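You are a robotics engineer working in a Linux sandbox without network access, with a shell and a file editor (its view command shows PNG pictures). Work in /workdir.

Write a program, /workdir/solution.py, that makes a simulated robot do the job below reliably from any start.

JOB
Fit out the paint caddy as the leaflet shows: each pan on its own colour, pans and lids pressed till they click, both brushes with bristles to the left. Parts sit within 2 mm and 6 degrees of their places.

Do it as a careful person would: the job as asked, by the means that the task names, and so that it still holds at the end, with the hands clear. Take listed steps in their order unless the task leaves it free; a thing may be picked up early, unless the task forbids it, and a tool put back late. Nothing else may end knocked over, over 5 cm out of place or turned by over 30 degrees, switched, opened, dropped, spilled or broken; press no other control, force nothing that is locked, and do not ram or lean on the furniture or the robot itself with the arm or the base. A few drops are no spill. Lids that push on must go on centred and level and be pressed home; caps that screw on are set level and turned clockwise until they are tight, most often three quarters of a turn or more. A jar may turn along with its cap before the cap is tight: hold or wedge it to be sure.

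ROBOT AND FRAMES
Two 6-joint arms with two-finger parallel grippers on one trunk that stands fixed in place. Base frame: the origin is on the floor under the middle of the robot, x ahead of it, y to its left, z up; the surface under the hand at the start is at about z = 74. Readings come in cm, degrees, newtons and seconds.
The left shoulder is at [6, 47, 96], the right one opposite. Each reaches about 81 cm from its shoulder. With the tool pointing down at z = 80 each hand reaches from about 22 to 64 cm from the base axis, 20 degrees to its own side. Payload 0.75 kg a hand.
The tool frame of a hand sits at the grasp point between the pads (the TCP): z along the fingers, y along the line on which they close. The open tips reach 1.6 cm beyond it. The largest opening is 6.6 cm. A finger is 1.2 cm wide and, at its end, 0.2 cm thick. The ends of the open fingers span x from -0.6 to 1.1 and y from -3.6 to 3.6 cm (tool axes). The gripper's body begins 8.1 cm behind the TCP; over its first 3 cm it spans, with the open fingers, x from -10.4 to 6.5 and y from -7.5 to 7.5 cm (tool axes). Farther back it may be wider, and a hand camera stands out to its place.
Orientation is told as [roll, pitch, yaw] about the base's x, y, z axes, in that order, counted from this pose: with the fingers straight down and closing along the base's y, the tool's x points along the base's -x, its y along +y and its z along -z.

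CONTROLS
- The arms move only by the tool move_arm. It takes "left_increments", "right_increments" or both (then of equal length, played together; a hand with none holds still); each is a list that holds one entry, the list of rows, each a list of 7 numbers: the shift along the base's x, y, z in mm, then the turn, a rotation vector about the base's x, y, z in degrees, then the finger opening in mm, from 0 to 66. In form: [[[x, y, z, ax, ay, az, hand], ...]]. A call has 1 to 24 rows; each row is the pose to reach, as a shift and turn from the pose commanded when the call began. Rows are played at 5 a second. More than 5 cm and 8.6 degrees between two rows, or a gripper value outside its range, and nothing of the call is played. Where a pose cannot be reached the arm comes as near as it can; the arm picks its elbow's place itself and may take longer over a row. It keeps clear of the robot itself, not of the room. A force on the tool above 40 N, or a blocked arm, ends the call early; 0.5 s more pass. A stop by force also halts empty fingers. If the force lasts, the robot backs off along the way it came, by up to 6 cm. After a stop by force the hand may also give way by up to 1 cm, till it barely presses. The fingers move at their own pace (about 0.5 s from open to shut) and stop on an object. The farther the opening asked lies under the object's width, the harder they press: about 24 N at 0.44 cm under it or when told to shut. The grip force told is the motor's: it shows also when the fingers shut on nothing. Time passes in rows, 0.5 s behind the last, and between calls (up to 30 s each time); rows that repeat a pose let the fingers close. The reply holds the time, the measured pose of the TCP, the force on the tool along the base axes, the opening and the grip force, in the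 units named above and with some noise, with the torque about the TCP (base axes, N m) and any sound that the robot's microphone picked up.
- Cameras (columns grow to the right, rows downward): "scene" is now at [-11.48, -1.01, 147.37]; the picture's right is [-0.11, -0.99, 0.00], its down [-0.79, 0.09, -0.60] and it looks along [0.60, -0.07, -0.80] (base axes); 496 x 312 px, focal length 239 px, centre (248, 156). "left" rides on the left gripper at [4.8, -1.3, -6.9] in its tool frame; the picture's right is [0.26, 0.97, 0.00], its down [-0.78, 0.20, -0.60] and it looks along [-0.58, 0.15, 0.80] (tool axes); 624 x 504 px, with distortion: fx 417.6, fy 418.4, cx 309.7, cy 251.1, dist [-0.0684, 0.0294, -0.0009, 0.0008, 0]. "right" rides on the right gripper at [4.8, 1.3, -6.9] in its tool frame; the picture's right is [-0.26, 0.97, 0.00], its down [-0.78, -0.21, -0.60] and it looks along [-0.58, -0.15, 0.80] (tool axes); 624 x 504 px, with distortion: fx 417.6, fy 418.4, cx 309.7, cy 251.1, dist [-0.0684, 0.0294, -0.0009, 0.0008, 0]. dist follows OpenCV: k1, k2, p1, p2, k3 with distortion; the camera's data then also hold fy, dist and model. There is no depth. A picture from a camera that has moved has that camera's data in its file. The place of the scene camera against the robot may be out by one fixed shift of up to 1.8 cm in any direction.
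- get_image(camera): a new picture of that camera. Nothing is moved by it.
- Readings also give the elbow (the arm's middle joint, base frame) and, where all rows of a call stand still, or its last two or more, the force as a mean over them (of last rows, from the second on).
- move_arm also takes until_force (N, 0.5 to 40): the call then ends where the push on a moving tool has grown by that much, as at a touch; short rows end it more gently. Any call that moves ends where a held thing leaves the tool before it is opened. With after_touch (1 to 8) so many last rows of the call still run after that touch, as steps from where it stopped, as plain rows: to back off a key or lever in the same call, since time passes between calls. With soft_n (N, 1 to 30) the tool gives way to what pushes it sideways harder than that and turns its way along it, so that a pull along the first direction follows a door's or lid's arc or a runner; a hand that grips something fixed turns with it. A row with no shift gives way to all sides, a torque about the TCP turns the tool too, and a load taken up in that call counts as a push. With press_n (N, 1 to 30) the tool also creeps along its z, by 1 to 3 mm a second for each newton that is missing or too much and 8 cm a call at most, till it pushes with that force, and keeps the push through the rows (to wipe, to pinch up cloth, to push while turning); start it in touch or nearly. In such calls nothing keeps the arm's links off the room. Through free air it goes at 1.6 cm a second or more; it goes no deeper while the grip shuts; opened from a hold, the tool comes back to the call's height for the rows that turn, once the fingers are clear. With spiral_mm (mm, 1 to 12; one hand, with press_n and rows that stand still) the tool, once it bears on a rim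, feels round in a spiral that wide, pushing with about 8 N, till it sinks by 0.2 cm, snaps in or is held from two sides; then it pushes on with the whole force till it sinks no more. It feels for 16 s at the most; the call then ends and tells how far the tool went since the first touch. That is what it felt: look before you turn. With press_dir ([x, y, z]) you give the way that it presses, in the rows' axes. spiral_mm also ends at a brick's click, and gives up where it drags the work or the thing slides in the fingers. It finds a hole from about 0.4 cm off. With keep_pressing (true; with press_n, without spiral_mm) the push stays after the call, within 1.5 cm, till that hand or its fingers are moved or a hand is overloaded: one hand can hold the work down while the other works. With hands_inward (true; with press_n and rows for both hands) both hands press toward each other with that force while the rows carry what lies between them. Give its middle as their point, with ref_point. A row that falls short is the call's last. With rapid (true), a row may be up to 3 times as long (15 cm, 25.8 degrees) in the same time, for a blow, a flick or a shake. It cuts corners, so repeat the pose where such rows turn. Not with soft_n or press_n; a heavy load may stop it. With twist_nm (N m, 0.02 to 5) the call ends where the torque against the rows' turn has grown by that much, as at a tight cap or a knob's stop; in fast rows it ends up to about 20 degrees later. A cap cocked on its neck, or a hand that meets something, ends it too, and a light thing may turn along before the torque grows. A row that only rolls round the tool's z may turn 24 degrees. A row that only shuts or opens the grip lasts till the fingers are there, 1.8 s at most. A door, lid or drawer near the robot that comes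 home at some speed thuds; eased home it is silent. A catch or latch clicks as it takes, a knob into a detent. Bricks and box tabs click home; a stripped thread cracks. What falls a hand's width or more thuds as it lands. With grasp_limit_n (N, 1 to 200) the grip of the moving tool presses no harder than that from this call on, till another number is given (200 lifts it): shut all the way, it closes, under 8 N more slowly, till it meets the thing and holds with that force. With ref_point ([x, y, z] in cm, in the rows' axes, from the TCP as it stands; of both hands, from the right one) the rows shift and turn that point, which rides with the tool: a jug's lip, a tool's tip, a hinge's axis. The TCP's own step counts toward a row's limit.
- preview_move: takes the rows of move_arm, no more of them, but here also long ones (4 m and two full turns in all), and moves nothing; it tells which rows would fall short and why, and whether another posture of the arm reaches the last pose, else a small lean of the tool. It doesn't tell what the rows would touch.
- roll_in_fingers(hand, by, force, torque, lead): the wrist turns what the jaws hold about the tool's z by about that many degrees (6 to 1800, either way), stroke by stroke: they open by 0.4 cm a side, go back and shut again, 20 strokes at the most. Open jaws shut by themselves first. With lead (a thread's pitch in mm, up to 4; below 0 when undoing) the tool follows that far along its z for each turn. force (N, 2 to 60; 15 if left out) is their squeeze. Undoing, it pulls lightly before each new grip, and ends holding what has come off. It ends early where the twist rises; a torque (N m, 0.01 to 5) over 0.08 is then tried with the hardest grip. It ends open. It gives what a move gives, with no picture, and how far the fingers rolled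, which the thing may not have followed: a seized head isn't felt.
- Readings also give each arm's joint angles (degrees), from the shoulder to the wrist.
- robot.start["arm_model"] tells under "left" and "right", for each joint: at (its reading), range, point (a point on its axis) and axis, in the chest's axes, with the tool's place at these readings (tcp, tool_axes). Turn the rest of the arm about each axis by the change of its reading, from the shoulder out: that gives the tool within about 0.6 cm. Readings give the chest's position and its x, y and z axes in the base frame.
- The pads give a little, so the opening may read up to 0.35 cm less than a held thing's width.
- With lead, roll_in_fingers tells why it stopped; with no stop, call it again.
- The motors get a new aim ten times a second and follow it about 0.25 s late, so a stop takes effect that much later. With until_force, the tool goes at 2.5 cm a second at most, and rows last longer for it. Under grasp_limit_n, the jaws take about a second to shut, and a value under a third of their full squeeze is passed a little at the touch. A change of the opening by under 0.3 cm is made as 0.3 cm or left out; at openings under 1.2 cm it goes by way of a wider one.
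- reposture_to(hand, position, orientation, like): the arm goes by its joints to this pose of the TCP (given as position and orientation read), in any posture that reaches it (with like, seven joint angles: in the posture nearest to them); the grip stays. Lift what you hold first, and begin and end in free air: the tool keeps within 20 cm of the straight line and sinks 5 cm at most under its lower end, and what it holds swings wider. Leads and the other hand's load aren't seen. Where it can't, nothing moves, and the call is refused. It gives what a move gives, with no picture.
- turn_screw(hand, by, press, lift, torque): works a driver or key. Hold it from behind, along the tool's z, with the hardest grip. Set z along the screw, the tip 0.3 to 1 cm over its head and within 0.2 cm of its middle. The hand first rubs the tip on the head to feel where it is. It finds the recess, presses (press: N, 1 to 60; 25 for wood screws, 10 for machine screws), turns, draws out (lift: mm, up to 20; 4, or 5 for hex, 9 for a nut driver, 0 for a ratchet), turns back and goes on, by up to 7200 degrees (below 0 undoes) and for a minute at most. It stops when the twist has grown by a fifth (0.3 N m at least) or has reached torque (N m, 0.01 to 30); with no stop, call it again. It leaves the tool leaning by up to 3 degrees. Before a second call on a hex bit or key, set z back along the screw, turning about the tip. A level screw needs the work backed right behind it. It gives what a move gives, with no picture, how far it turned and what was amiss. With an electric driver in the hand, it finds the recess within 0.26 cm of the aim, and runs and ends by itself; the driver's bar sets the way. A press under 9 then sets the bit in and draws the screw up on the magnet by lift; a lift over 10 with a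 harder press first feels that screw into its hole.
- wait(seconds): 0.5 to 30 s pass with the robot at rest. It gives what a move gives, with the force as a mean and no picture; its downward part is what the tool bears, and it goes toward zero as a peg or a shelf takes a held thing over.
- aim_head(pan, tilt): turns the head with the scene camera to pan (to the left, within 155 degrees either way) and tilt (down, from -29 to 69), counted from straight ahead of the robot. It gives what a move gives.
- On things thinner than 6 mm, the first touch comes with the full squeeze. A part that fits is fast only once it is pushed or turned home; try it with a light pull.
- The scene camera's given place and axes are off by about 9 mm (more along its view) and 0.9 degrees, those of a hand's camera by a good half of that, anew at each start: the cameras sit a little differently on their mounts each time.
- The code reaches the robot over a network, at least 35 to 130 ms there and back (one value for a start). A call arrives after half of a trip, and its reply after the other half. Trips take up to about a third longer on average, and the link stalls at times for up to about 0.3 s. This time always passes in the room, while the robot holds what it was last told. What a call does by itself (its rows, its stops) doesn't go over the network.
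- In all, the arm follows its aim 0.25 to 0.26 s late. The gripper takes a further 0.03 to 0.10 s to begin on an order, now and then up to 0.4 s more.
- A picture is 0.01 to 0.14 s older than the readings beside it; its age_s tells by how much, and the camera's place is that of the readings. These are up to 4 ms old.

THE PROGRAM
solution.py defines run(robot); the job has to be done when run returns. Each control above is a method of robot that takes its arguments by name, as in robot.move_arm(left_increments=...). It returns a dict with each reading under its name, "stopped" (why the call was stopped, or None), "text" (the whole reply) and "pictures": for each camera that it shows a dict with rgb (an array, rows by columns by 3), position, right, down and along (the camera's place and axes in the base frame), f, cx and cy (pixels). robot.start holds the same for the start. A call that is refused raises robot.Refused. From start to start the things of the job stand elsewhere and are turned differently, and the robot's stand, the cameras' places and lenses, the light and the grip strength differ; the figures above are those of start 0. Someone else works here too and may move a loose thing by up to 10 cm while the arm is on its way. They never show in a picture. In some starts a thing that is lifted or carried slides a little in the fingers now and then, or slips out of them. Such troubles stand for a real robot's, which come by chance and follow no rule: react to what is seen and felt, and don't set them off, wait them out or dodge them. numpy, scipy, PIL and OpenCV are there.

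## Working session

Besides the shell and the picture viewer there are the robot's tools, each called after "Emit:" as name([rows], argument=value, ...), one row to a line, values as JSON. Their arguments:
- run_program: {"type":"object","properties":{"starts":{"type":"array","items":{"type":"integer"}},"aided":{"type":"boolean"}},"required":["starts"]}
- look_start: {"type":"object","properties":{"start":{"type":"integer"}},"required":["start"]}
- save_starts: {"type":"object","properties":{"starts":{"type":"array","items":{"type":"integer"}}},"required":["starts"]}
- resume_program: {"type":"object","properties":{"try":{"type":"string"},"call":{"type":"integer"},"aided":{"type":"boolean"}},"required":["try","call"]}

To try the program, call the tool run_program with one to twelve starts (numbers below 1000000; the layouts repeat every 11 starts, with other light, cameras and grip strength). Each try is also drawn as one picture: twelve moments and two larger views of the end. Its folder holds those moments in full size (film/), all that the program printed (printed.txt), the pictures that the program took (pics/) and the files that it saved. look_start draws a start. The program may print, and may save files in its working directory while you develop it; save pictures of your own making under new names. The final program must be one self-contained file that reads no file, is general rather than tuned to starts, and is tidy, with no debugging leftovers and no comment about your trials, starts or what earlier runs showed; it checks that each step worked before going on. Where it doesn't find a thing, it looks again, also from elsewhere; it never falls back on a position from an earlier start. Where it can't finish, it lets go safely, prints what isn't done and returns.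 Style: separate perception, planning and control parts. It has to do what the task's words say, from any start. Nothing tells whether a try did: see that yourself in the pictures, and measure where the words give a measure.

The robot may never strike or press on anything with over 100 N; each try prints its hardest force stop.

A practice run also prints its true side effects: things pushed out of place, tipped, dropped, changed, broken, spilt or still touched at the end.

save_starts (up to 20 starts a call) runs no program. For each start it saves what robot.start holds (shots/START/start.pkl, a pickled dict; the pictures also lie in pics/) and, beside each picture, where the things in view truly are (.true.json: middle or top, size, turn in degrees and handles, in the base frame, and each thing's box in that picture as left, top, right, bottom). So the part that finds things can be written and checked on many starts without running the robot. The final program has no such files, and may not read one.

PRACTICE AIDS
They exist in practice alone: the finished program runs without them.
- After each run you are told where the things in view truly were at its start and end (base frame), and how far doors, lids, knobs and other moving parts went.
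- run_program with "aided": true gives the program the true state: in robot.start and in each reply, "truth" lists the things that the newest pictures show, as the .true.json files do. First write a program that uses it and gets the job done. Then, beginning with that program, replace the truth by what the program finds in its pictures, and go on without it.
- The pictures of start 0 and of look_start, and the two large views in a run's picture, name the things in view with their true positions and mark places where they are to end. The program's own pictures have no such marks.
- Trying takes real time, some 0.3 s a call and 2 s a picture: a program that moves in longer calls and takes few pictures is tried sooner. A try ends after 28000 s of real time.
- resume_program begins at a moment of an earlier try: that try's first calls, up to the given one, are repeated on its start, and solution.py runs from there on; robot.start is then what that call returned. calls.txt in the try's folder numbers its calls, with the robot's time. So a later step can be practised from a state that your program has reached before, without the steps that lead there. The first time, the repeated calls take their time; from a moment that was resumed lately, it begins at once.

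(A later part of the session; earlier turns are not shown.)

```bash
cd /workdir && cat src/i_hand.py; cat dev/topple.py dev/driver_topple.py dev/harness.py dev/chaos.py dev/driver_chaos.py dev/driver_full.py
```

```text
# ======================================================================================
# Control: what a hand does with the things
# ======================================================================================

PRYING = 0.038                          # how far each degree that the caddy lags the hand's turn opens the fingers
INSET = 0.25                            # how far inside its recess a part's low side comes down
TILT = np.array([5.0, 3.5])
LIGHT_PUSH = 2.0
GENTLE_PUSH = 5.0
FIRM_PUSH = 9.0
TAMPING_PUSHES = (10.0, 13.0, 16.0)
CORNERS = [(1, 1), (-1, -1), (1, -1), (-1, 1)]
SIDEWAYS = [(1, 0), (-1, 0), (0, 1), (0, -1)]


class Hand:
    """One arm at work. While it holds a part, kind tells which, grip how it was taken, and held its pose in the tool's frame."""

    def __init__(self, arm, world):
        self.arm, self.world = arm, world
        self.kind = self.grip = self.held = self.width = None

    def travel(self, goal, opening=None):
        points = hand_points(self.arm.opening if opening is None else opening)
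        if self.kind:
            points = np.r_[points, carry(self.held, hull_of(self.kind))]
        self.arm.move(*route(self.arm, self.world, goal, points), opening=opening)

    def hover(self, grip):
        """Goes to the pose from which this grip is taken, unless the hand is about there."""
        if np.linalg.norm(gap(self.arm.pose, grip.backed(HOVER)) / (1, 1, 1, 6, 6, 6)) > 2.5:
            self.travel(grip.backed(HOVER), WIDE_OPEN)

    def take(self, grip, kind):
        """Goes down from the hover pose and grips the part."""
        arm = self.arm
        self.hover(grip)
        arm.move(grip.backed(4), grip.backed(body_of(kind)[1, 2] + 0.3), stride=2.5, opening=grip.opening)
        arm.move(grip.tool, stride=0.8)
        arm.settle(grip.tool, 0.15)
        offset = (inverse(arm.pose) @ grip.tool)[:3, 3] * (1, 0, 1)
        arm.set_opening(max(grip.width - 1.0, 0))
        if not -0.35 < arm.width - grip.width < 0.35 + grip.skew / 30:
            self.let_go(grip.opening)
            raise Trouble(f"the fingers did not close on the {kind}")
        self.kind, self.grip, self.held, self.width = kind, grip, shifted(grip.held, offset), arm.width

    def let_go(self, opening):
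        """Opens the fingers, draws them straight back and opens them wide."""
        self.kind = None
        self.arm.set_opening(opening)
        tool = self.arm.pose
        self.arm.move(tool @ pose((0, 0, -2.0)), tool @ pose((0, 0, -4.5)), stride=2.5)
        self.arm.move(tool @ pose((0, 0, -HOVER)), stride=2.5, opening=WIDE_OPEN)

    def holds(self):
        return self.kind is not None and abs(self.arm.width - self.width) < 0.4

    def set_down(self, tool):
        """Sets the part down as it lay when it was taken, with the tool at about this pose. Gives the part."""
        lying = tool @ self.grip.held
        upright = lying @ inverse(self.held)
        tool = shifted(upright if self.arm.reaches(upright) else tool, -0.1 * UP)
        self.travel(lifted(self.arm, tool, 1.2))
        self.arm.move(tool, stride=0.4)
        part = Part(self.kind, shifted(lying, (self.arm.pose - tool)[:3, 3] * (1, 1, 0)), distance=SIGHT_RANGE)
        self.let_go(self.grip.opening)
        return part

    def sight(self):
        """Looks again for the caddy, which may have moved far."""
        fit = find_caddy(self.arm.look(), self.world.caddy, self.world.filled)
        if fit is None:
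            raise Trouble("the caddy does not show")
        self.world.caddy = levelled(fit.pose)

    def drag(self, pinch):
        """Pinches the caddy between two recesses and draws it as far toward home as the arm and the pinch allow."""
        arm, world = self.arm, self.world
        grip = world.caddy @ pinch.tool
        arm.move(shifted(grip, 1.2 * UP), stride=2.5, opening=pinch.opening)
        arm.settle(shifted(grip, 1.2 * UP), 0.25)
        arm.move(shifted(grip, -0.2 * UP), stride=0.5)
        arm.set_opening(pinch.width - 1.0)
        square, width = inverse(world.caddy) @ arm.pose, arm.width
        tool, tips = square, carry(square, TIP)
        try:
            if abs(width - pinch.width) > 0.4:
                raise Trouble("the fingers did not close on the caddy")
            for _ in range(4 if pinch.firm else 1):
                way = [world.caddy] + caddy_way(world.caddy)
                path = drag_path(arm, world, tool, way if pinch.firm else way[:SHORT_DRAG])
                if len(path) < 3 or is_home(world.caddy, 0.6) or not width - 0.2 < arm.width < pinch.opening - 0.5:
                    break
                loads = drag_loads(way, len(path))
                try:
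                    arm.follow(path + path[-1:], None, np.r_[loads, loads[-1:]], inverse(tool)[:3, 3])
                finally:
                    lag = np.sign(loads[:, 5].sum()) * max(arm.width - width, 0) / PRYING
                    tool = pose(tips, turn([0, 0, lag])) @ pose(-tips) @ square
                    world.caddy = levelled(arm.pose @ inverse(tool))
            arm.follow([arm.angles] * 2)
        finally:
            self.let_go(pinch.opening)

    def watch(self, entered=None):
        """Takes a picture and brings the poses of the caddy and of the held part up to date, with a part in the place entered."""
        view, filled = self.arm.look(), self.world.filled
        if self.kind and self.kind != "brush":
            fit = fit_held(view, self.kind, self.held, entered.buried if entered else -1.0)
            if fit.share > (0.62 if entered else 0.45):
                self.held = fit.pose
            elif not entered:
                raise Trouble(f"the {self.kind} does not show in the fingers")
        if self.kind:
            view.blank(carry(view.tool @ self.held, hull_of(self.kind)))
        elif entered and entered not in filled:
            filled = filled + [entered]
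        fit = track_caddy(view, self.world.caddy, filled)
        if fit.count >= 40:
            if fit.share < 0.45:
                raise Trouble("the caddy is not where it was")
            self.world.caddy = fit.pose
        return view

    def mouth(self, place):
        """The held part's pose just as it enters its place."""
        return self.world.caddy @ place.pose @ pose(place.depth * UP)

    def tilted(self, place, corner, inset, height):
        """The tool's pose with the part tipped toward a corner, that corner lying inset and at a height over the mouth.

        A lid goes over what the other parts go into, so that its low side is set outward instead.
        """
        low = np.r_[corner * body_of(self.kind)[1, :2], 0]
        tilt = turn([-TILT[1] * corner[1], TILT[0] * corner[0], 0])
        shift = corner * (inset if self.kind == "lid" else -inset)
        return self.mouth(place) @ pose(low + np.r_[shift, height], tilt) @ pose(-low) @ inverse(self.held)

    def corners(self, place):
        """The ways to tip the held part that the arm has reach for."""
        ways = np.array([(0, 0)] if self.kind == "brush" else SIDEWAYS if self.kind in ROUND else CORNERS, float)
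        reach = [stretch(self.arm, self.tilted(place, way, 0, 1.3)) for way in ways]
        return [way for way, far in zip(ways, reach) if far <= max(58.0, min(reach))]

    def sunk(self, place):
        """How deep the held part lies in its place."""
        return -(inverse(self.mouth(place)) @ self.arm.pose @ self.held)[2, 3]

    def slide_in(self, place, corner):
        """Sets the tipped part's low corner into the recess and slides it against the wall, so that the rest drops in."""
        arm, point = self.arm, self.held[:3, 3]
        arm.move(self.tilted(place, corner, INSET, 0.5), stride=0.5)
        for _ in range(3):
            goal = self.tilted(place, corner, INSET, 0.35)
            if np.linalg.norm((carry(goal, point) - carry(arm.pose, point))[:2]) > 0.08:
                arm.glide([goal] * 2, point)
        steps = [(INSET, 0.1, 0), (INSET, -0.15, 0.5), (INSET, -0.15, 1)]
        steps += [(inset, -0.2, 1) for inset in np.linspace(INSET, -0.25, 7)[1:]]
        steps += [(-0.25, -0.3, 1), (-0.1, -0.4, 1.5), (0, -0.4, 2), (0, -0.4, 1)]
        arm.glide([self.tilted(place, corner, inset, height) for inset, height, _ in steps], point,
                  [LIGHT_PUSH * share for _, _, share in steps])

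    def press(self, place, push):
        """Sets the part level in its place, pushes it down and eases off. Tells whether it clicked."""
        arm = self.arm
        goal = arm.angles_for(self.world.caddy @ place.pose @ inverse(self.held))
        pushes = np.r_[LIGHT_PUSH, np.arange(LIGHT_PUSH, push, 3.0), [push] * 3, push / 2, 1, 1]
        path = [arm.angles + (goal - arm.angles) * min(1.0, (row + 1) / 3) for row in range(len(pushes))]
        arm.follow(path, None, downward(pushes), self.held[:3, 3])
        return self.clicked()

    def clicked(self):
        return "snap" in self.arm.sounds or "click" in self.arm.sounds

    def true_up(self, place):
        """Shifts the brush along its clips till it lies at its place."""
        seat = self.world.caddy @ place.pose
        for _ in range(5):
            if abs((inverse(seat) @ self.arm.pose @ self.held)[0, 3]) > 0.04:
                self.arm.glide([shifted(seat @ inverse(self.held), 0.1 * UP)] * 2, self.held[:3, 3])

    def enter(self, place, corner):
        """Tries to bring the part, which hovers over its place, into it. Tells whether that worked."""
        self.watch()
        self.slide_in(place, corner)
        if self.press(place, FIRM_PUSH if place.clicks else GENTLE_PUSH):
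            return True
        self.watch(place)
        entered = self.sunk(place) > (place.depth - 0.25 if self.kind == "brush" else 0.16)
        if entered and self.kind == "brush":
            self.true_up(place)
        return entered

    def put_in(self, place):
        """Puts the held part into its place and lets go. Tells whether it clicked."""
        corners = self.corners(place)
        self.arm.sounds = ""
        for attempt in range(4):
            corner = corners[attempt % len(corners)]
            if attempt:
                self.arm.move(shifted(self.arm.pose, (self.sunk(place) + 1.3) * UP), self.tilted(place, corner, INSET, 1.3), stride=0.6)
            else:
                self.travel(self.tilted(place, corner, INSET, 1.3))
            try:
                entered = self.enter(place, corner)
            except Trouble:
                if not self.clicked():
                    raise
                entered = True
            if entered:
                self.let_go(self.width + 1.0)
                return self.clicked()
        raise Trouble(f"the {self.kind} does not go into its place")

    def tamp(self, place):
        """Presses with the shut fingertips on the middle of a part that lies in its place. Tells whether it clicked."""
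        arm = self.arm
        top = carry(self.world.caddy @ place.pose, body_of(place.kind)[1] * UP)
        tool = leaning(flat_pose(*top, yaw_of(self.world.caddy @ place.pose)), (0, 0, 0), 0)
        arm.move(shifted(tool, 4 * UP), opening=0.0)
        arm.move(shifted(tool, 0.8 * UP), stride=1.0)
        arm.settle(shifted(tool, 0.8 * UP), 0.15)
        arm.sounds = ""
        with suppress(Trouble):     # a stop by force ends the pushing
            for push in TAMPING_PUSHES:
                if not self.clicked():
                    pushes = np.r_[0, LIGHT_PUSH, np.arange(LIGHT_PUSH, push, 3.0), [push] * 3, push / 2, 1]
                    arm.follow([arm.angles_for(tool)] * len(pushes), None, downward(pushes), TIP)
        self.let_go(0.0)
        return self.clicked()

    def find_in(self, place):
        """The pose, from this place on, of the part that lies in or on it; None if it shows from no side."""
        grip = seated_grip(self.arm, place.kind, self.world.caddy @ place.pose)
        self.hover(grip)
        seen = fit_placed(self.watch(place), self.world.caddy, place)
        for swing in (30, -30):
            aside = grip.backed(HOVER + 2) @ pose(rotation=turn([0, 0, swing]))
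            if seen is None and self.arm.reaches(aside):
                self.travel(aside)
                seen = fit_placed(self.watch(place), self.world.caddy, place)
        return seen


def sits(place, seen, slack=1.0):
    """Whether a part seen at this pose, from its place on, is in that place."""
    if seen is None:
        return False
    if place.kind == "brush":
        return abs(seen[0, 3]) < 0.09 * slack and abs(seen[1, 3]) < 0.3 and abs(yaw_of(seen)) < 3
    return np.linalg.norm(seen[:2, 3]) < 0.2 * slack and abs(seen[2, 3]) < 0.3 * slack and tilt_of(seen) < 4 * slack
"""dev only: topples parts on purpose"""
from harness import *
def knock(job,part,mode):
    """mode: 'side' or 'end'; rolls the part a quarter turn away from upright; gives the pose it should have"""
    w=job.world; side=next(p.side for p in PLACES if p.kind==part.kind); hand=job.use(side); arm=hand.arm
    half=np.ptp(body_of(part.kind),axis=0)/2
    def grips(arm_,p,final=None):
        up=p.pose[:3,2]
        if abs(up[2])<.7: yaws=[np.degrees(np.arctan2(up[1],up[0]))]
        elif p.kind in ROUND: yaws=np.arange(0,360,30)
        else: yaws=yaw_of(p.pose)+np.array([0,180])+90*(mode=='end')
        for yaw,(facing,spare),lean in product(yaws,SETTING_LEANS.items(),LEANS):
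            if lean+spare<72: continue
            tool=leaning(flat_pose(*p.middle,yaw+90-90*facing),(0,0,0),facing*lean)@pose((0,0,half.min()-.65)); held=inverse(tool)@p.pose
            roll=min(lean+spare,90); g=Grip(arm_,tool,held,2*half[np.abs(held[1,:2]).argmax()],(lean/20)**2+(90-roll)/2,rest=resting(p.kind,turn([0,roll,0])@turn([0,0,-yaw])@p.pose[:3,:3]))
            g.short=90-roll; yield g
    saved=core.standing_grips,core.toppled_grips; core.standing_grips=core.toppled_grips=grips
    try:
        grip=best_grip([arm],part,w,False)
        if grip is None: return None
        if not part.toppled: part=job.pick(side,part,False)
        else: hand.take(grip,part.kind); w.forget(part)
    finally: core.standing_grips,core.toppled_grips=saved
    grip=hand.grip; fake=Part(part.kind,part.pose@pose(rotation=turn([0,90,0]))) if not part.toppled else part
    spot=free_spot(grip,fake,arm,w,[w.caddy])
    if spot is None: print('no spot'); hand.set_down(grip.tool); w.note([part]); return None
    frame=spot@grip.held@inverse(grip.rest)
    hand.set_down(spot)
    new=Part(part.kind,frame@resting(part.kind,turn([0,grip.short,0])@grip.rest[:3,:3]),perched=True); w.note([new])
    return new
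def T(part,r=5): return [(t['centre'],t['foot_top_z'],t['tilt'],t['yaw']) for t in truths(part.kind) if np.linalg.norm(t['centre']-part.middle)<r]
import sys; sys.path.insert(0,'/workdir/dev')
from topple import *
def shots(job,part,n,label):
    for i in range(n):
        Rec.now.tag='shot'; target=part.middle*(1,1,0)+(0,0,CADDY_Z)+job.rng.uniform(0,7)*heading(job.rng.uniform(0,360))
        v=job.look_at(target,job.rng.uniform(16,29))
        if v: Rec.now.views[-1].update(kind=part.kind,expect=part.pose,target=target,caddy=job.world.caddy,others=[(p.kind,p.pose) for p in job.world.known() if p is not part],label=label)
    Rec.now.tag=''; print(label,part.kind,part.middle,round(tilt_of(part.pose)),T(part))
def act(job):
    job.orient(); job.take_stock(); job.bring_caddy_home(); w=job.world; checkpoint(job,'ready')
    rng=np.random.default_rng(int(abs(w.caddy[0,3])*1000))
    kinds=['cup','cup','dish','dish','white']+list(rng.permutation(COLOURS[1:])[:6])
    for k,kind in enumerate(kinds):
        try:
            part=next(p for p in w.parts if p.kind==kind and not p.perched)
            new=knock(job,part,'end' if k in(5,) else 'side')
            if new is None: print('cannot',kind); continue
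            shots(job,new,4,'end' if k in (5,) else 'side')
            if k in (1,3,4,6,7,8):
                new=knock(job,new,'side')
                if new is None: print('cannot again',kind); continue
                shots(job,new,4,'over')
        except Trouble as e: print(kind,'TROUBLE',e); job.free_hand()
    checkpoint(job,'toppled')
def run(robot):
    drive(robot,act)
"""dev only: run a Job with tracing and checkpoints"""
from rec import *
import traceback
def truths(kind):
    return [t for t in (Rec.now.last.get('truth') or []) if kind_of(t)==kind]
def log(*a): 
    with open('trace.txt','a') as f: print(f'[{Rec.now.n}]',*a,file=f)
def checkpoint(job,name):
    r=job.robot; job.robot=None
    for h in job.hands.values(): h.arm.robot=None; h.arm._reply=h.arm.reply; h.arm.reply={k:v for k,v in h.arm.reply.items() if k!='pictures'}
    try: pickle.dump((r.n,job),open(f'ck_{name}.pkl','wb'))
    finally:
        job.robot=r
        for h in job.hands.values(): h.arm.robot=r; h.arm.reply=h.arm.__dict__.pop('_reply')
    log('CHECKPOINT',name,r.n)
def restore(robot,run,name):
    n,job=pickle.load(open(f'/workdir/runs/{run}/ck_{name}.pkl','rb')); r=Rec(robot,n); job.robot=r
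    for h in job.hands.values(): h.arm.robot=r; h.arm.__dict__.pop('_reply',None)
    same=lambda q: next(p for p in PLACES if p.kind==q.kind and np.allclose(p.pose[:2,3],q.pose[:2,3],atol=.5))
    r.job=job; job.__dict__.setdefault('last_left',{}); job.world.filled=[same(q) for q in job.world.filled]; job.begun={same(q) for q in job.begun}; job.clicked={same(q) for q in job.clicked}
    return r,job
LAST={}
def keep(name):
    f=getattr(core,name)
    def g(*a,**k): LAST[name]=r=f(*a,**k); return r
    setattr(core,name,g)
for _n in ('fit_held','track_caddy','best_fit','calibrate','brush_shift'): keep(_n)
def trace(cls,name,show=lambda s,a,r:''):
    f=getattr(cls,name)
    def g(s,*a,**k):
        old=Rec.now.tag; Rec.now.tag=name if name not in('watch',) else old
        try: r=f(s,*a,**k)
        except Trouble as e: log(name,'TROUBLE',e); raise
        finally: Rec.now.tag=old
        log(name,show(s,a,r)); return r
    setattr(cls,name,g)
P=lambda p: p and f'{p.kind}({p.place[0]:.1f},{p.place[1]:.1f}) s{p.share:.2f} d{p.distance:.0f}'
CD=lambda c: f'({c[0,3]:.2f},{c[1,3]:.2f},{c[2,3]:.2f},{yaw_of(c):.1f})'
def tc(): return [(t['centre'][:2],t['yaw']) for t in truths('caddy')]
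trace(Job,'survey',lambda s,a,r:f'{a[0]} {len(s.world.parts)} parts; off {[(k,s.surplus(k)) for k in {p.kind for p in PLACES} if s.surplus(k)]}')
trace(Job,'inspect',lambda s,a,r:f'{np.round(a[0][:2])} -> {[P(p) for p in r if np.linalg.norm(p.place-a[0])<4]}')
trace(Job,'close_look',lambda s,a,r:f'{P(a[1])} -> {PP(r) if a[1].perched else P(r)}')
trace(Hand,'take',lambda s,a,r:f'{a[1]} w{s.width} lean {tilt_of(a[0].tool@np.diag([1,-1,-1,1])):.0f} skew {a[0].skew} off {s.held[:3,3]-a[0].held[:3,3]}')
PP=lambda p: p and f'{p.kind} {p.place} tilt {tilt_of(p.pose):.0f} yaw {yaw_of(p.pose):.0f} s{p.share:.2f} perched {p.perched}'
trace(Job,'seek_fallen',lambda s,a,r:f'{a[0]} {a[1]} -> {PP(r)} T{[(t["centre"],t["foot_top_z"][0],t["tilt"]) for t in truths(a[0])]}')
trace(Job,'refind_caddy',lambda s,a,r:f'{CD(s.world.caddy)} truth {tc()}')
trace(Hand,'set_down',lambda s,a,r:P(r))
trace(Hand,'sight',lambda s,a,r:f'{CD(s.world.caddy)} truth {tc()}')
trace(Hand,'drag',lambda s,a,r:f'{s.arm.side} got {CD(s.world.caddy)}')
def _watch(s,a,r):
    o=f'caddy {CD(s.world.caddy)} s{LAST["track_caddy"].share:.2f} n{LAST["track_caddy"].count}'
    if s.kind and s.kind!='brush': o+=f' held {s.held[:3,3]} {turn_of(s.held[:3,:3]@TOOL_DOWN).round(1)} s{LAST["fit_held"].share:.2f}'
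    if s.kind and getattr(s,'place',None): o+=f' rel {gap(np.eye(4),inverse(s.mouth(s.place))@s.arm.pose@s.held)}'
    if s.kind: o+=f' T{[(t["foot_top_z"][0],t["tilt"]) for t in truths(s.kind) if np.linalg.norm(t["centre"]-s.arm.pose[:3,3])<4]}'
    return o
trace(Hand,'watch',_watch)
_play=Arm.play
def play(s,c):
    try: _play(s,c)
    finally:
        e=[x for x in extra(s.reply) if 'picture' not in x and 'stops so far' not in x]
        if e or s.reply['stopped']: log('   TEXT',s.reply['stopped'],e)
Arm.play=play
trace(Hand,'press',lambda s,a,r:f'{a[1]} {r} F{s.arm.reply[s.arm.side+"_wrist_force"]} rel {gap(np.eye(4),inverse(s.world.caddy@a[0].pose)@s.arm.pose@s.held)}')
trace(Hand,'enter',lambda s,a,r:f'{s.kind} {a[1]} {r} sunk {s.sunk(a[0]):.2f}')

_put_in=Hand.put_in
def put_in(s,place):
    s.place=place; job=Rec.now.job; checkpoint(job,f'held{PLACES.index(place)}'); return _put_in(s,place)
Hand.put_in=put_in
def rel_truth(place):
    c=truths('caddy')
    if not c: return None
    C=flat_pose(*c[0]['centre'][:2],CADDY_Z,c[0]['yaw']+90*0)
    return [(t['centre'],t['foot_top_z'],t['tilt'],t['yaw']) for t in truths(place.kind) if np.linalg.norm((np.array(t['centre'])-carry(Rec.now.job.world.caddy,place.pose[:3,3]))[:2])<2.5]
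trace(Hand,'find_in',lambda s,a,r:f'{a[0].kind} sits={sits(a[0],r)} {None if r is None else gap(np.eye(4),r)} s{LAST["best_fit"].share:.2f} T{rel_truth(a[0])} {tc()}')
trace(Hand,'tamp',lambda s,a,r:f'{a[0].kind} {r}')
trace(Hand,'true_up',lambda s,a,r:f'rel {gap(np.eye(4),inverse(s.world.caddy@a[0].pose)@s.arm.pose@s.held)}')
trace(Job,'fill',lambda s,a,r:f'{a[0].kind} {r}')
trace(Job,'gather_sights',lambda s,a,r:f'{a[0]} n{len(a[2])} cost {r.cost:.0f} split {r.split} {CD(r.last)} truth {tc()} {r.offsets.ravel()}')
_complete=Job.complete
def complete(s,place):
    try: return _complete(s,place)
    finally: checkpoint(s,f'done{PLACES.index(place)}')
Job.complete=complete
_home=Job.bring_caddy_home
def home(s):
    checkpoint(s,'stock'); _home(s); checkpoint(s,'home')
Job.bring_caddy_home=home
def drive(robot,action,restored=None):
    if restored: robot,job=restore(robot,*restored)
    else: robot=Rec(robot); job=robot.job=Job(robot)
    try:
        action(job)
        job.leave()
    except Exception: log(traceback.format_exc()); print('CRASH',traceback.format_exc())
    finally: robot.save()
"""dev only: opens the fingers at random moments of a carry, to practise the recovery"""
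from harness import *
RNG=np.random.default_rng()
CH=dict(pan=.45,other=.65,late=.5,count={},most=2)
_travel=Hand.travel
def travel(s,goal,opening=None):
    if s.kind and Rec.now.tag!='free_hand' and CH['count'].get(s.kind,0)<CH['most']*(1 if s.kind in COLOURS else 2) and RNG.random()<CH['pan' if s.kind in COLOURS else 'other']:
        arm=s.arm; points=np.r_[hand_points(arm.opening),carry(s.held,hull_of(s.kind))]
        path=arm.path_through(route(arm,s.world,goal,points)); n=len(path)
        if n>5:
            k=int(RNG.integers(int(n*.55) if RNG.random()<CH['late'] else 2,n))
            CH['count'][s.kind]=CH['count'].get(s.kind,0)+1
            sent=[]; arm.play=lambda c: sent.extend(c)
            try: arm.follow((path+path[-1:]*3)[:k+3])
            finally: del arm.play
            if len(sent)>20: arm.play(np.array(sent[:-8])); sent=sent[-8:]
            origin=arm.chain.forward(arm.command); steps=[gap(origin,arm.chain.forward(c)) for c in sent]
            rows=[[float(v) for v in (*st[:3]*10,*st[3:],10*(min(s.width+.8,6.6) if i>=len(steps)-3 else arm.opening))] for i,st in enumerate(steps)]
            arm.take_reading(arm.robot.move_arm(**{arm.side+'_increments':[rows]})); arm.command=sent[-1]
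            arm.set_opening(arm.opening)
            log('CHAOS',s.kind,k,n,arm.pose[:3,3])
            raise Trouble('chaos')
    return _travel(s,goal,opening)
Hand.travel=travel
trace(Job,'free_hand')
import sys; sys.path.insert(0,'/workdir/dev')
from chaos import *
def run(robot):
    drive(robot,lambda job: job.work())
import sys; sys.path.insert(0,'/workdir/dev')
from harness import *
def run(robot):
    drive(robot,lambda job: job.work())
```

```bash
cd /workdir && cat src/b_shapes.py | sed -n 1,348p
```

```text
# ======================================================================================
# Shapes of the things
# ======================================================================================

TABLE_Z = 74.0
BOARD = np.array([15.6, 9.25])          # half sizes; the caddy's frame lies in its top face
BOARD_THICK = 1.8
CADDY_Z = TABLE_Z + BOARD_THICK
RECESS = 0.5                            # depth of slots and wells
SLOT = np.array([1.04, 1.63])
LABEL = np.array([0.81, 1.39])
WELL_RADIUS = 2.04
PAN = np.array([1.0, 1.6])
PAN_HEIGHT = 1.5
PAINT = np.array([0.9, 1.5])
PAN_BAND = (0.53, 1.29)
CHAMFER = 0.18                          # round the underside of pans, cups and dishes
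COLOURS = ["white", "yellow", "orange", "red", "pink", "purple", "blue", "teal", "green", "gold", "brown", "black"]
SLOTS = {name: np.array([-13.3 + 2.9 * (i % 6), 5.95 if i < 6 else -0.05]) for i, name in enumerate(COLOURS)}
ROUND = {"dish": (1.97, 1.78, 1.69), "cup": (1.99, 3.58, 1.7), "lid": (2.33, 1.1, 0)}   # radius, height, bore
HANDLE = ([-7.2, -3.3, 0.5, 0.55, 2.35], [0.36, 0.55, 0.55, 0.39, 0.39])                # places and radii
FERRULE = (2.34, 5.34)
RACK_Z = TABLE_Z + 2.0                  # the height of a brush's axis on its rack
RACK_RISE = 1.42                        # how much higher that is than on the table
CLIPS = [(-5.5, -4.65), (-5.5, -7.65)]
CLIP_BOX = np.array([(-0.7, -1.05, 0), (0.7, 1.05, 1.35)])
WELLS = {"dish": [(6.4, -1.75), (12.2, -1.75)], "cup": [(6.4, 5.75), (12.2, 5.75)]}
LID_DEPTH = 0.8
LEAFLET = (42.0, 29.7, 30.0)            # width, height, backward lean

# Colours as they show when the table top shows as "table".
PALETTE = dict(
    table=(170, 170, 170), wood=(112, 72, 52), wall=(62, 40, 30), floor=(150, 152, 160), rim=(190, 195, 210),
    white=(195, 200, 220), yellow=(198, 172, 24), orange=(188, 101, 34), red=(152, 32, 37), pink=(188, 111, 158),
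    purple=(82, 46, 138), blue=(40, 64, 170), teal=(37, 125, 147), green=(58, 116, 60), gold=(148, 122, 56),
    brown=(86, 55, 46), black=(30, 31, 35), side=(140, 142, 152), shade=(150, 140, 125),
    dish=(200, 203, 220), cup=(110, 112, 120), lid=(42, 90, 165), brush=(145, 30, 36), steel=(150, 150, 155),
    bristle=(125, 78, 50), dull=(75, 66, 56), dim=(110, 100, 85))
SHADOW = np.array([0.68, 0.63, 0.54])   # what a full shadow leaves of red, green and blue
DARK_LEVEL = 15.0
BLOOM = 0.002                           # how far a pan's bright rim seems to spread, for each cm it is away


@dataclass(frozen=True, eq=False)
class Place:
    """Where a part belongs: its pose in the caddy's frame, how deep it goes in, and the arm that puts it there."""
    kind: str
    pose: np.ndarray
    depth: float
    side: str

    @property
    def buried(self):
        return RECESS + 0.1 if self.pose[2, 3] < 0 else -1.0

    @property
    def clicks(self):
        return self.kind in COLOURS or self.kind == "lid"

    @property
    def base(self):
        """The place of the part that this one sits on, if any."""
        return next((other for other in PLACES if self.kind == "lid" and other.kind == "cup"
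                     and np.allclose(other.pose[:2, 3], self.pose[:2, 3])), None)

    @property
    def box(self):
        return np.sort(carry(self.pose, body_of(self.kind)), axis=0) + [[-0.08], [0.08]]


PLACES = ([Place(colour, flat_pose(*SLOTS[colour], -RECESS, 0), RECESS, "left") for colour in COLOURS]
          + [Place(kind, flat_pose(*well, -RECESS, 180), RECESS, "right") for kind in WELLS for well in WELLS[kind]]
          + [Place("lid", flat_pose(*well, ROUND["cup"][1] - RECESS - LID_DEPTH, 180), LID_DEPTH, "right") for well in WELLS["cup"]]
          + [Place("brush", flat_pose(*clip, 1.05, 180), 0.85, "right") for clip in CLIPS])


def body_of(kind):
    """The lowest and the highest corner of the box round a part, in its own frame."""
    if kind == "brush":
        return np.array([(-7.5, -0.55, -0.55), (7.5, 0.55, 0.55)])
    half, height = ((ROUND[kind][0],) * 2, ROUND[kind][1]) if kind in ROUND else (PAN, PAN_HEIGHT)
    return np.array([(-half[0], -half[1], 0), (*half, height)])


def hull_of(kind):
    """Points that span a part's body."""
    if kind not in ROUND:
        return box_corners(*body_of(kind))
    ring = ROUND[kind][0] * heading(np.arange(12) * 30.0)
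    return np.r_[ring, ring + ROUND[kind][1] * UP]


def resting(kind, rotation):
    """The pose of a part that is turned like this and rests on the level z = 0, with its middle over the origin."""
    turned = pose(rotation=rotation[:3, :3]) @ pose(-body_of(kind).mean(0))
    return shifted(turned, -carry(turned, hull_of(kind))[:, 2].min() * UP)


def tone(colour):
    return np.log(np.asarray(PALETTE[colour] if isinstance(colour, str) else colour, np.float32) + DARK_LEVEL)


@dataclass
class Edges:
    """Points on a thing's edges, with the way along and across each and the step in tone across it (0: any step)."""
    points: np.ndarray
    along: np.ndarray
    across: np.ndarray
    step: np.ndarray

    def where(self, keep):
        return Edges(self.points[keep], self.along[keep], self.across[keep], self.step[keep])

    def moved(self, t):
        return Edges(carry(t, self.points), self.along @ t[:3, :3].T, self.across @ t[:3, :3].T, self.step)

    def response(self, steps):
        """How strongly steps in tone, a row of them for each point, show its edge; and how strongly they should."""
        size = np.linalg.norm(self.step, axis=1)
        return (np.where(size[:, None] > 0, np.einsum("ijk,ik->ij", steps, unit(self.step)), np.linalg.norm(steps, axis=2)),
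                np.where(size > 0, np.minimum(size, 0.9), 0.35))

    def facing(self, eye):
        """How far the eye stands out to the outer side of each level edge, for each cm of its height."""
        sight = eye - self.points
        return (sight * self.across).sum(1) / np.maximum(sight[:, 2], 0.1)


def joined(parts):
    return Edges(*(np.concatenate([getattr(p, name) for p in parts]) for name in ("points", "along", "across", "step")))


def make_edges(points, along, across, inner, outer):
    points = np.asarray(points, float)
    step = 0 if outer is None else tone(outer) - tone(inner)
    return Edges(points, *(np.broadcast_to(np.asarray(v, float), points.shape) for v in (along, across, step)))


def line_edges(start, end, across, inner, outer, spacing):
    start, end = np.array(start, float), np.array(end, float)
    count = max(2, int(np.linalg.norm(end - start) / spacing) + 1)
    return make_edges(np.linspace(start, end, count), unit(end - start), across, inner, outer)


def rectangle_edges(middle, half, z, inner, outer, spacing=0.3, corner=0.15):
    sides = []
    for out in np.array([(1, 0, 0), (-1, 0, 0), (0, 1, 0), (0, -1, 0)], float):
        centre = np.r_[middle, z] + out * np.r_[half, 0]
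        run = np.cross(UP, out) * np.r_[half - corner, 0]
        sides.append(line_edges(centre - run, centre + run, out, inner, outer, spacing))
    return joined(sides)


def circle_edges(middle, radius, z, inner, outer, count=48):
    out = heading(np.arange(count) * 360.0 / count)
    return make_edges(np.r_[middle, z] + radius * out, np.cross(UP, out), out, inner, outer)


def hidden_by_boxes(points, eye, boxes):
    """Which lines of sight from the points to the eye pass through one of the (low, high) boxes."""
    hidden = np.zeros(len(points), bool)
    sight = eye - points + 1e-9
    for low, high in boxes:
        a, b = (np.asarray(low) - points) / sight, (np.asarray(high) - points) / sight
        enter, leave = np.minimum(a, b).max(1), np.maximum(a, b).min(1)
        hidden |= (enter < leave) & (leave > 0) & (enter < 1)
    return hidden


def grid(middle, half, z, count):
    x, y = np.meshgrid(np.linspace(-half[0], half[0], count[0]), np.linspace(-half[1], half[1], count[1]))
    return np.c_[x.ravel() + middle[0], y.ravel() + middle[1], np.full(x.size, z)]


def pan_edges(colour, eye, ground):
    """The borders of a pan's paint, of its top and of the band round its sides."""
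    top = rectangle_edges((0, 0), PAN, PAN_HEIGHT, "rim", ground, 0.2)
    parts = [top.where(top.facing(eye) < 0)]
    if colour == "white":
        brink = rectangle_edges((0, 0), PAN, PAN_HEIGHT, "rim", "side", 0.2)
        foot = rectangle_edges((0, 0), PAN, 0, "side", None if ground is None else "shade", 0.2)
        return joined(parts + [brink.where(brink.facing(eye) >= 0), foot.where(foot.facing(eye) > 0.25)])
    parts = [rectangle_edges((0, 0), PAINT - BLOOM * (np.linalg.norm(eye) - 10), PAN_HEIGHT, colour, "rim", 0.2, 0.2)]
    for z, way in zip(PAN_BAND, (-1, 1)):
        ring = rectangle_edges((0, 0), PAN, z, colour, "rim", 0.25)
        ring = ring.where(ring.facing(eye) > 0.25)
        parts.append(Edges(ring.points, ring.along, ring.across * 0 + way * UP, ring.step))
    return joined(parts)


def held_white_edges(eye):
    """The edges of the white pan that show between the fingers, where its top lies in shade and its near side is bright."""
    near = np.sign(eye[0])
    crossing = [(1, 0.18, "side", "dull"), (1, PAN_HEIGHT, "side", "rim"), (0.8, PAN_HEIGHT, "side", "rim"), (-1, PAN_HEIGHT, "rim", None)]
    parts = [line_edges((near * x, -1.45, z), (near * x, 1.45, z), (near * np.sign(x), 0, 0), *tones, 0.2) for x, z, *tones in crossing]
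    return joined(parts + [line_edges((near, y, 0.3), (near, y, 1.4), (0, y, 0), "rim", "black", 0.07) for y in (-1.62, 1.62)])


def round_edges(kind, eye, ground):
    """The outline of a cup, dish or lid, and the borders of an open rim."""
    radius, height, bore = ROUND[kind]
    ground = {"cup": None, "lid": ground and "dim"}.get(kind, ground)
    top = circle_edges((0, 0), radius, height, kind, ground)
    foot = circle_edges((0, 0), radius, 0, kind, ground if kind == "lid" else None)
    parts = [top.where(top.facing(eye) < 0), foot.where(foot.facing(eye) > 0.05)]
    if np.hypot(*eye[:2]) > radius + 0.25 * eye[2]:
        for way in (-1, 1):
            out = heading(np.degrees(np.arctan2(eye[1], eye[0]) + way * np.arccos(radius / np.hypot(*eye[:2]))))
            parts.append(line_edges(radius * out + 0.2 * UP, radius * out + (height - 0.2) * UP, out,
                                    kind, ground if kind == "lid" else None, 0.4))
    if bore:
        shade = "side" if kind == "dish" else None
        brink, mouth = circle_edges((0, 0), radius, height, kind, shade), circle_edges((0, 0), bore, height, kind, shade)
        parts += [brink.where(brink.facing(eye) > 0.05), Edges(mouth.points, mouth.along, -mouth.across, mouth.step)]
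    return joined(parts)


def brush_edges(eye):
    """The outline of a brush's handle and the ends of its ferrule; the bristles point along x."""
    xs = np.r_[np.arange(-7.0, 0.3, 0.25), np.arange(0.9, 2.2, 0.25)]
    radii = np.interp(xs, *HANDLE)
    toward = unit(eye * [0, 1, 1])
    side = np.cross(toward, (1, 0, 0))
    sine = radii / np.linalg.norm(eye[1:])
    parts = [make_edges(np.outer(xs, (1, 0, 0)) + radii[:, None] * (np.outer(sine, toward) + way * side),
                        (1, 0, 0), way * side, "brush", "dull") for way in (-1, 1)]
    angles = np.radians(np.linspace(-50, 50, 7))[:, None]
    out, around = np.cos(angles) * toward + np.sin(angles) * side, np.cos(angles) * side - np.sin(angles) * toward
    parts += [make_edges((FERRULE[0], 0, 0) + 0.4 * out, around, (1, 0, 0), "brush", "steel"),
              make_edges((FERRULE[1], 0, 0) + 0.4 * out, around, (1, 0, 0), "steel", "bristle")]
    return joined(parts)


def toppled_edges(kind, eye):
    """The edges of a pan, cup or dish as they show from any side, from below too."""
    height, slope = body_of(kind)[1, 2], eye[2] / max(np.hypot(*eye[:2]), 0.1)
    rim = ROUND[kind][0] - ROUND[kind][2] if kind in ROUND else 0.12

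    def ring(z, inset=0.0, near=True, far=False, outer=None):
        edges = (circle_edges((0, 0), ROUND[kind][0] - inset, z, kind, outer) if kind in ROUND
                 else rectangle_edges((0, 0), PAN - inset, z, kind, outer, 0.25, 0.05))
        return edges.where(np.where(((eye - edges.points) * edges.across).sum(1) > 0, near, far))

    parts = [ring(0, CHAMFER, far=slope < -0.1) if abs(slope) < 1 else ring(CHAMFER, far=slope < 0)]
    if slope > 0.2 and kind != "white":
        parts += [ring(height, near=False, far=True), ring(height, rim, far=True, outer=None if kind in ROUND else "rim")]
    else:
        parts.append(ring(height, far=slope > 0.12))
    wall = ring(CHAMFER).points
    for out in np.outer((-1, 1), unit(np.cross(UP, eye))) if len(wall) else ():
        corner = wall[np.argmax(unit(wall - eye) @ out)]
        parts.append(line_edges(corner, corner + (height - 2 * CHAMFER) * UP, out, kind, None, 0.2))
    for z, way in zip(PAN_BAND, (-1, 1)) if kind in COLOURS[1:] else ():
        band = ring(z, outer="rim")
        parts.append(Edges(band.points, band.along, band.across * 0 + way * UP, band.step))
    return joined(parts)


def part_shape(kind, ground="table", buried=-1.0, held=False):
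    """The function that gives a part's edges, above the height to which it is buried, as seen from an eye.

    A part's frame lies in its underside, a brush's in its middle.
    """
    def shape(eye):
        if kind == "brush":
            return brush_edges(eye)
        if kind == "white" and held:
            edges = held_white_edges(eye)
        else:
            edges = (round_edges if kind in ROUND else pan_edges)(kind, eye, ground)
        return edges.where(edges.points[:, 2] > buried)
    return shape


def landmark_edges(place, eye):
    """The edges of a seated part that tell where the caddy is."""
    if place.kind in ("dish", "lid"):
        edges = round_edges(place.kind, carry(inverse(place.pose), eye), None)
        return [edges.where(edges.points[:, 2] == ROUND[place.kind][1]).moved(place.pose)]
    if place.kind in COLOURS[1:]:
        return [rectangle_edges((0, 0), PAINT, PAN_HEIGHT, place.kind, "rim").moved(place.pose)]
    return []


def caddy_edges(eye, filled=()):
    """The caddy's edges that show from the eye, with parts in these places."""
    rim = rectangle_edges((0, 0), BOARD, 0, "wood", "table", 0.5, 0.3)
    foot = rectangle_edges((0, 0), BOARD, -BOARD_THICK, "wall", "table", 0.7, 0.3)
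    parts = [rim.where(rim.facing(eye) < -0.03), foot.where(foot.facing(eye) > 0.1)]
    for colour, middle in SLOTS.items():
        if any(place.kind == colour for place in filled):
            continue
        floor = [rectangle_edges(middle, SLOT, -RECESS, "floor", "wall")]
        if colour != "white":
            floor.append(rectangle_edges(middle, LABEL, -RECESS, colour, "floor", corner=0.3))
        floor = joined(floor)
        passing = floor.points + (eye - floor.points) * RECESS / (eye[2] + RECESS)
        parts.append(floor.where((np.abs(passing[:, :2] - middle) - SLOT).max(1) < -0.08))
        near = rectangle_edges(middle, SLOT, 0, "floor", "wood")
        far = rectangle_edges(middle, SLOT, 0, "wall", "wood")
        over_label = rectangle_edges(middle, SLOT, 0, colour, "wood", corner=0.6)
        slant = near.facing(eye) * RECESS
        parts += [near.where((slant > 0.01) & (slant < 0.14)), far.where(slant < -0.15)]
        if colour not in ("brown", "orange"):
            parts.append(over_label.where(over_label.facing(eye) * RECESS > 0.3))
    for middle in WELLS["dish"] + WELLS["cup"]:
        lip = circle_edges(middle, WELL_RADIUS, 0, "wall", "wood")
        bottom = circle_edges(middle, WELL_RADIUS, -RECESS, "wood", "wall")
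        parts += [lip.where(lip.facing(eye) < -0.25), bottom.where(bottom.facing(eye) < -0.25)]
    owned = [(None, joined(parts))] + [(place, edges) for place in filled for edges in landmark_edges(place, eye)]
    return joined([edges.where(~hidden_by_boxes(edges.points, eye, [place.box for place in filled if place is not owner]))
                   for owner, edges in owned])


def caddy_patches(filled=()):
    """Points inside the caddy's coloured areas and round it, and their tones."""
    seated = [place.kind for place in filled]
    patches = [(grid(SLOTS[c], LABEL * 0.6, PAN_HEIGHT - RECESS if c in seated else -RECESS, (3, 4)), c) for c in COLOURS]
    patches += [(grid((-6, y), (8.5, 0), 0, (20, 1)), "wood") for y in (2.95, -3.0)]
    patches += [(grid((9.3, 0), (5.5, 8), 0, (6, 8)), "wood"),
                (rectangle_edges((0, 0), BOARD - 0.5, 0, "wood", "wood", 1.0).points, "wood"),
                (rectangle_edges((0, 0), BOARD + 1.0, -BOARD_THICK / 2, "wood", "wood", 1.0).points, "table")]
    return coloured(patches)


def coloured(patches):
    return (np.concatenate([points for points, _ in patches]),
            np.concatenate([np.tile(tone(colour), (len(points), 1)) for points, colour in patches]))


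def finger_hulls(opening):
    """Convex bodies, in the tool's frame, that hold the fingers."""
    blade = [(x, y, 1.6) for x in (-0.1, 0.9) for y in (0, 0.2)] + \
            [(x, y, -4.6) for x in (-1.35, 2.45) for y in (0, 1.75)]
    root = box_corners((-1.35, 0.05, -6.0), (2.75, 2.0, -4.6))
    return [(np.array(body) + (0, opening / 2, 0)) * (1, side, 1) for side in (-1, 1) for body in (blade, root)]


def hand_points(opening):
    """Points all over the fingers and the front of the gripper's body, in the tool's frame."""
    points = [grid((-1.95, 0), (8.45, 7.5), z, (9, 8)) for z in (-8.1, -11.1)] + [grid((4.8, 0), (1.7, 3.0), -6.0, (2, 4))]
    for z in (1.6, 1.0, 0.3, -0.5, -1.5, -2.5, -3.5, -4.6, -6.0):
        back, front, thick = (np.interp(z, (-4.6, 1.6), ends) for ends in ((-1.35, -0.15), (2.45, 0.9), (1.75, 0.2)))
        points += [grid(((back + front) / 2, side * (opening + thick) / 2), ((front - back) / 2, thick / 2), z, (3, 2))
                   for side in (-1, 1)]
    return np.concatenate(points)
```

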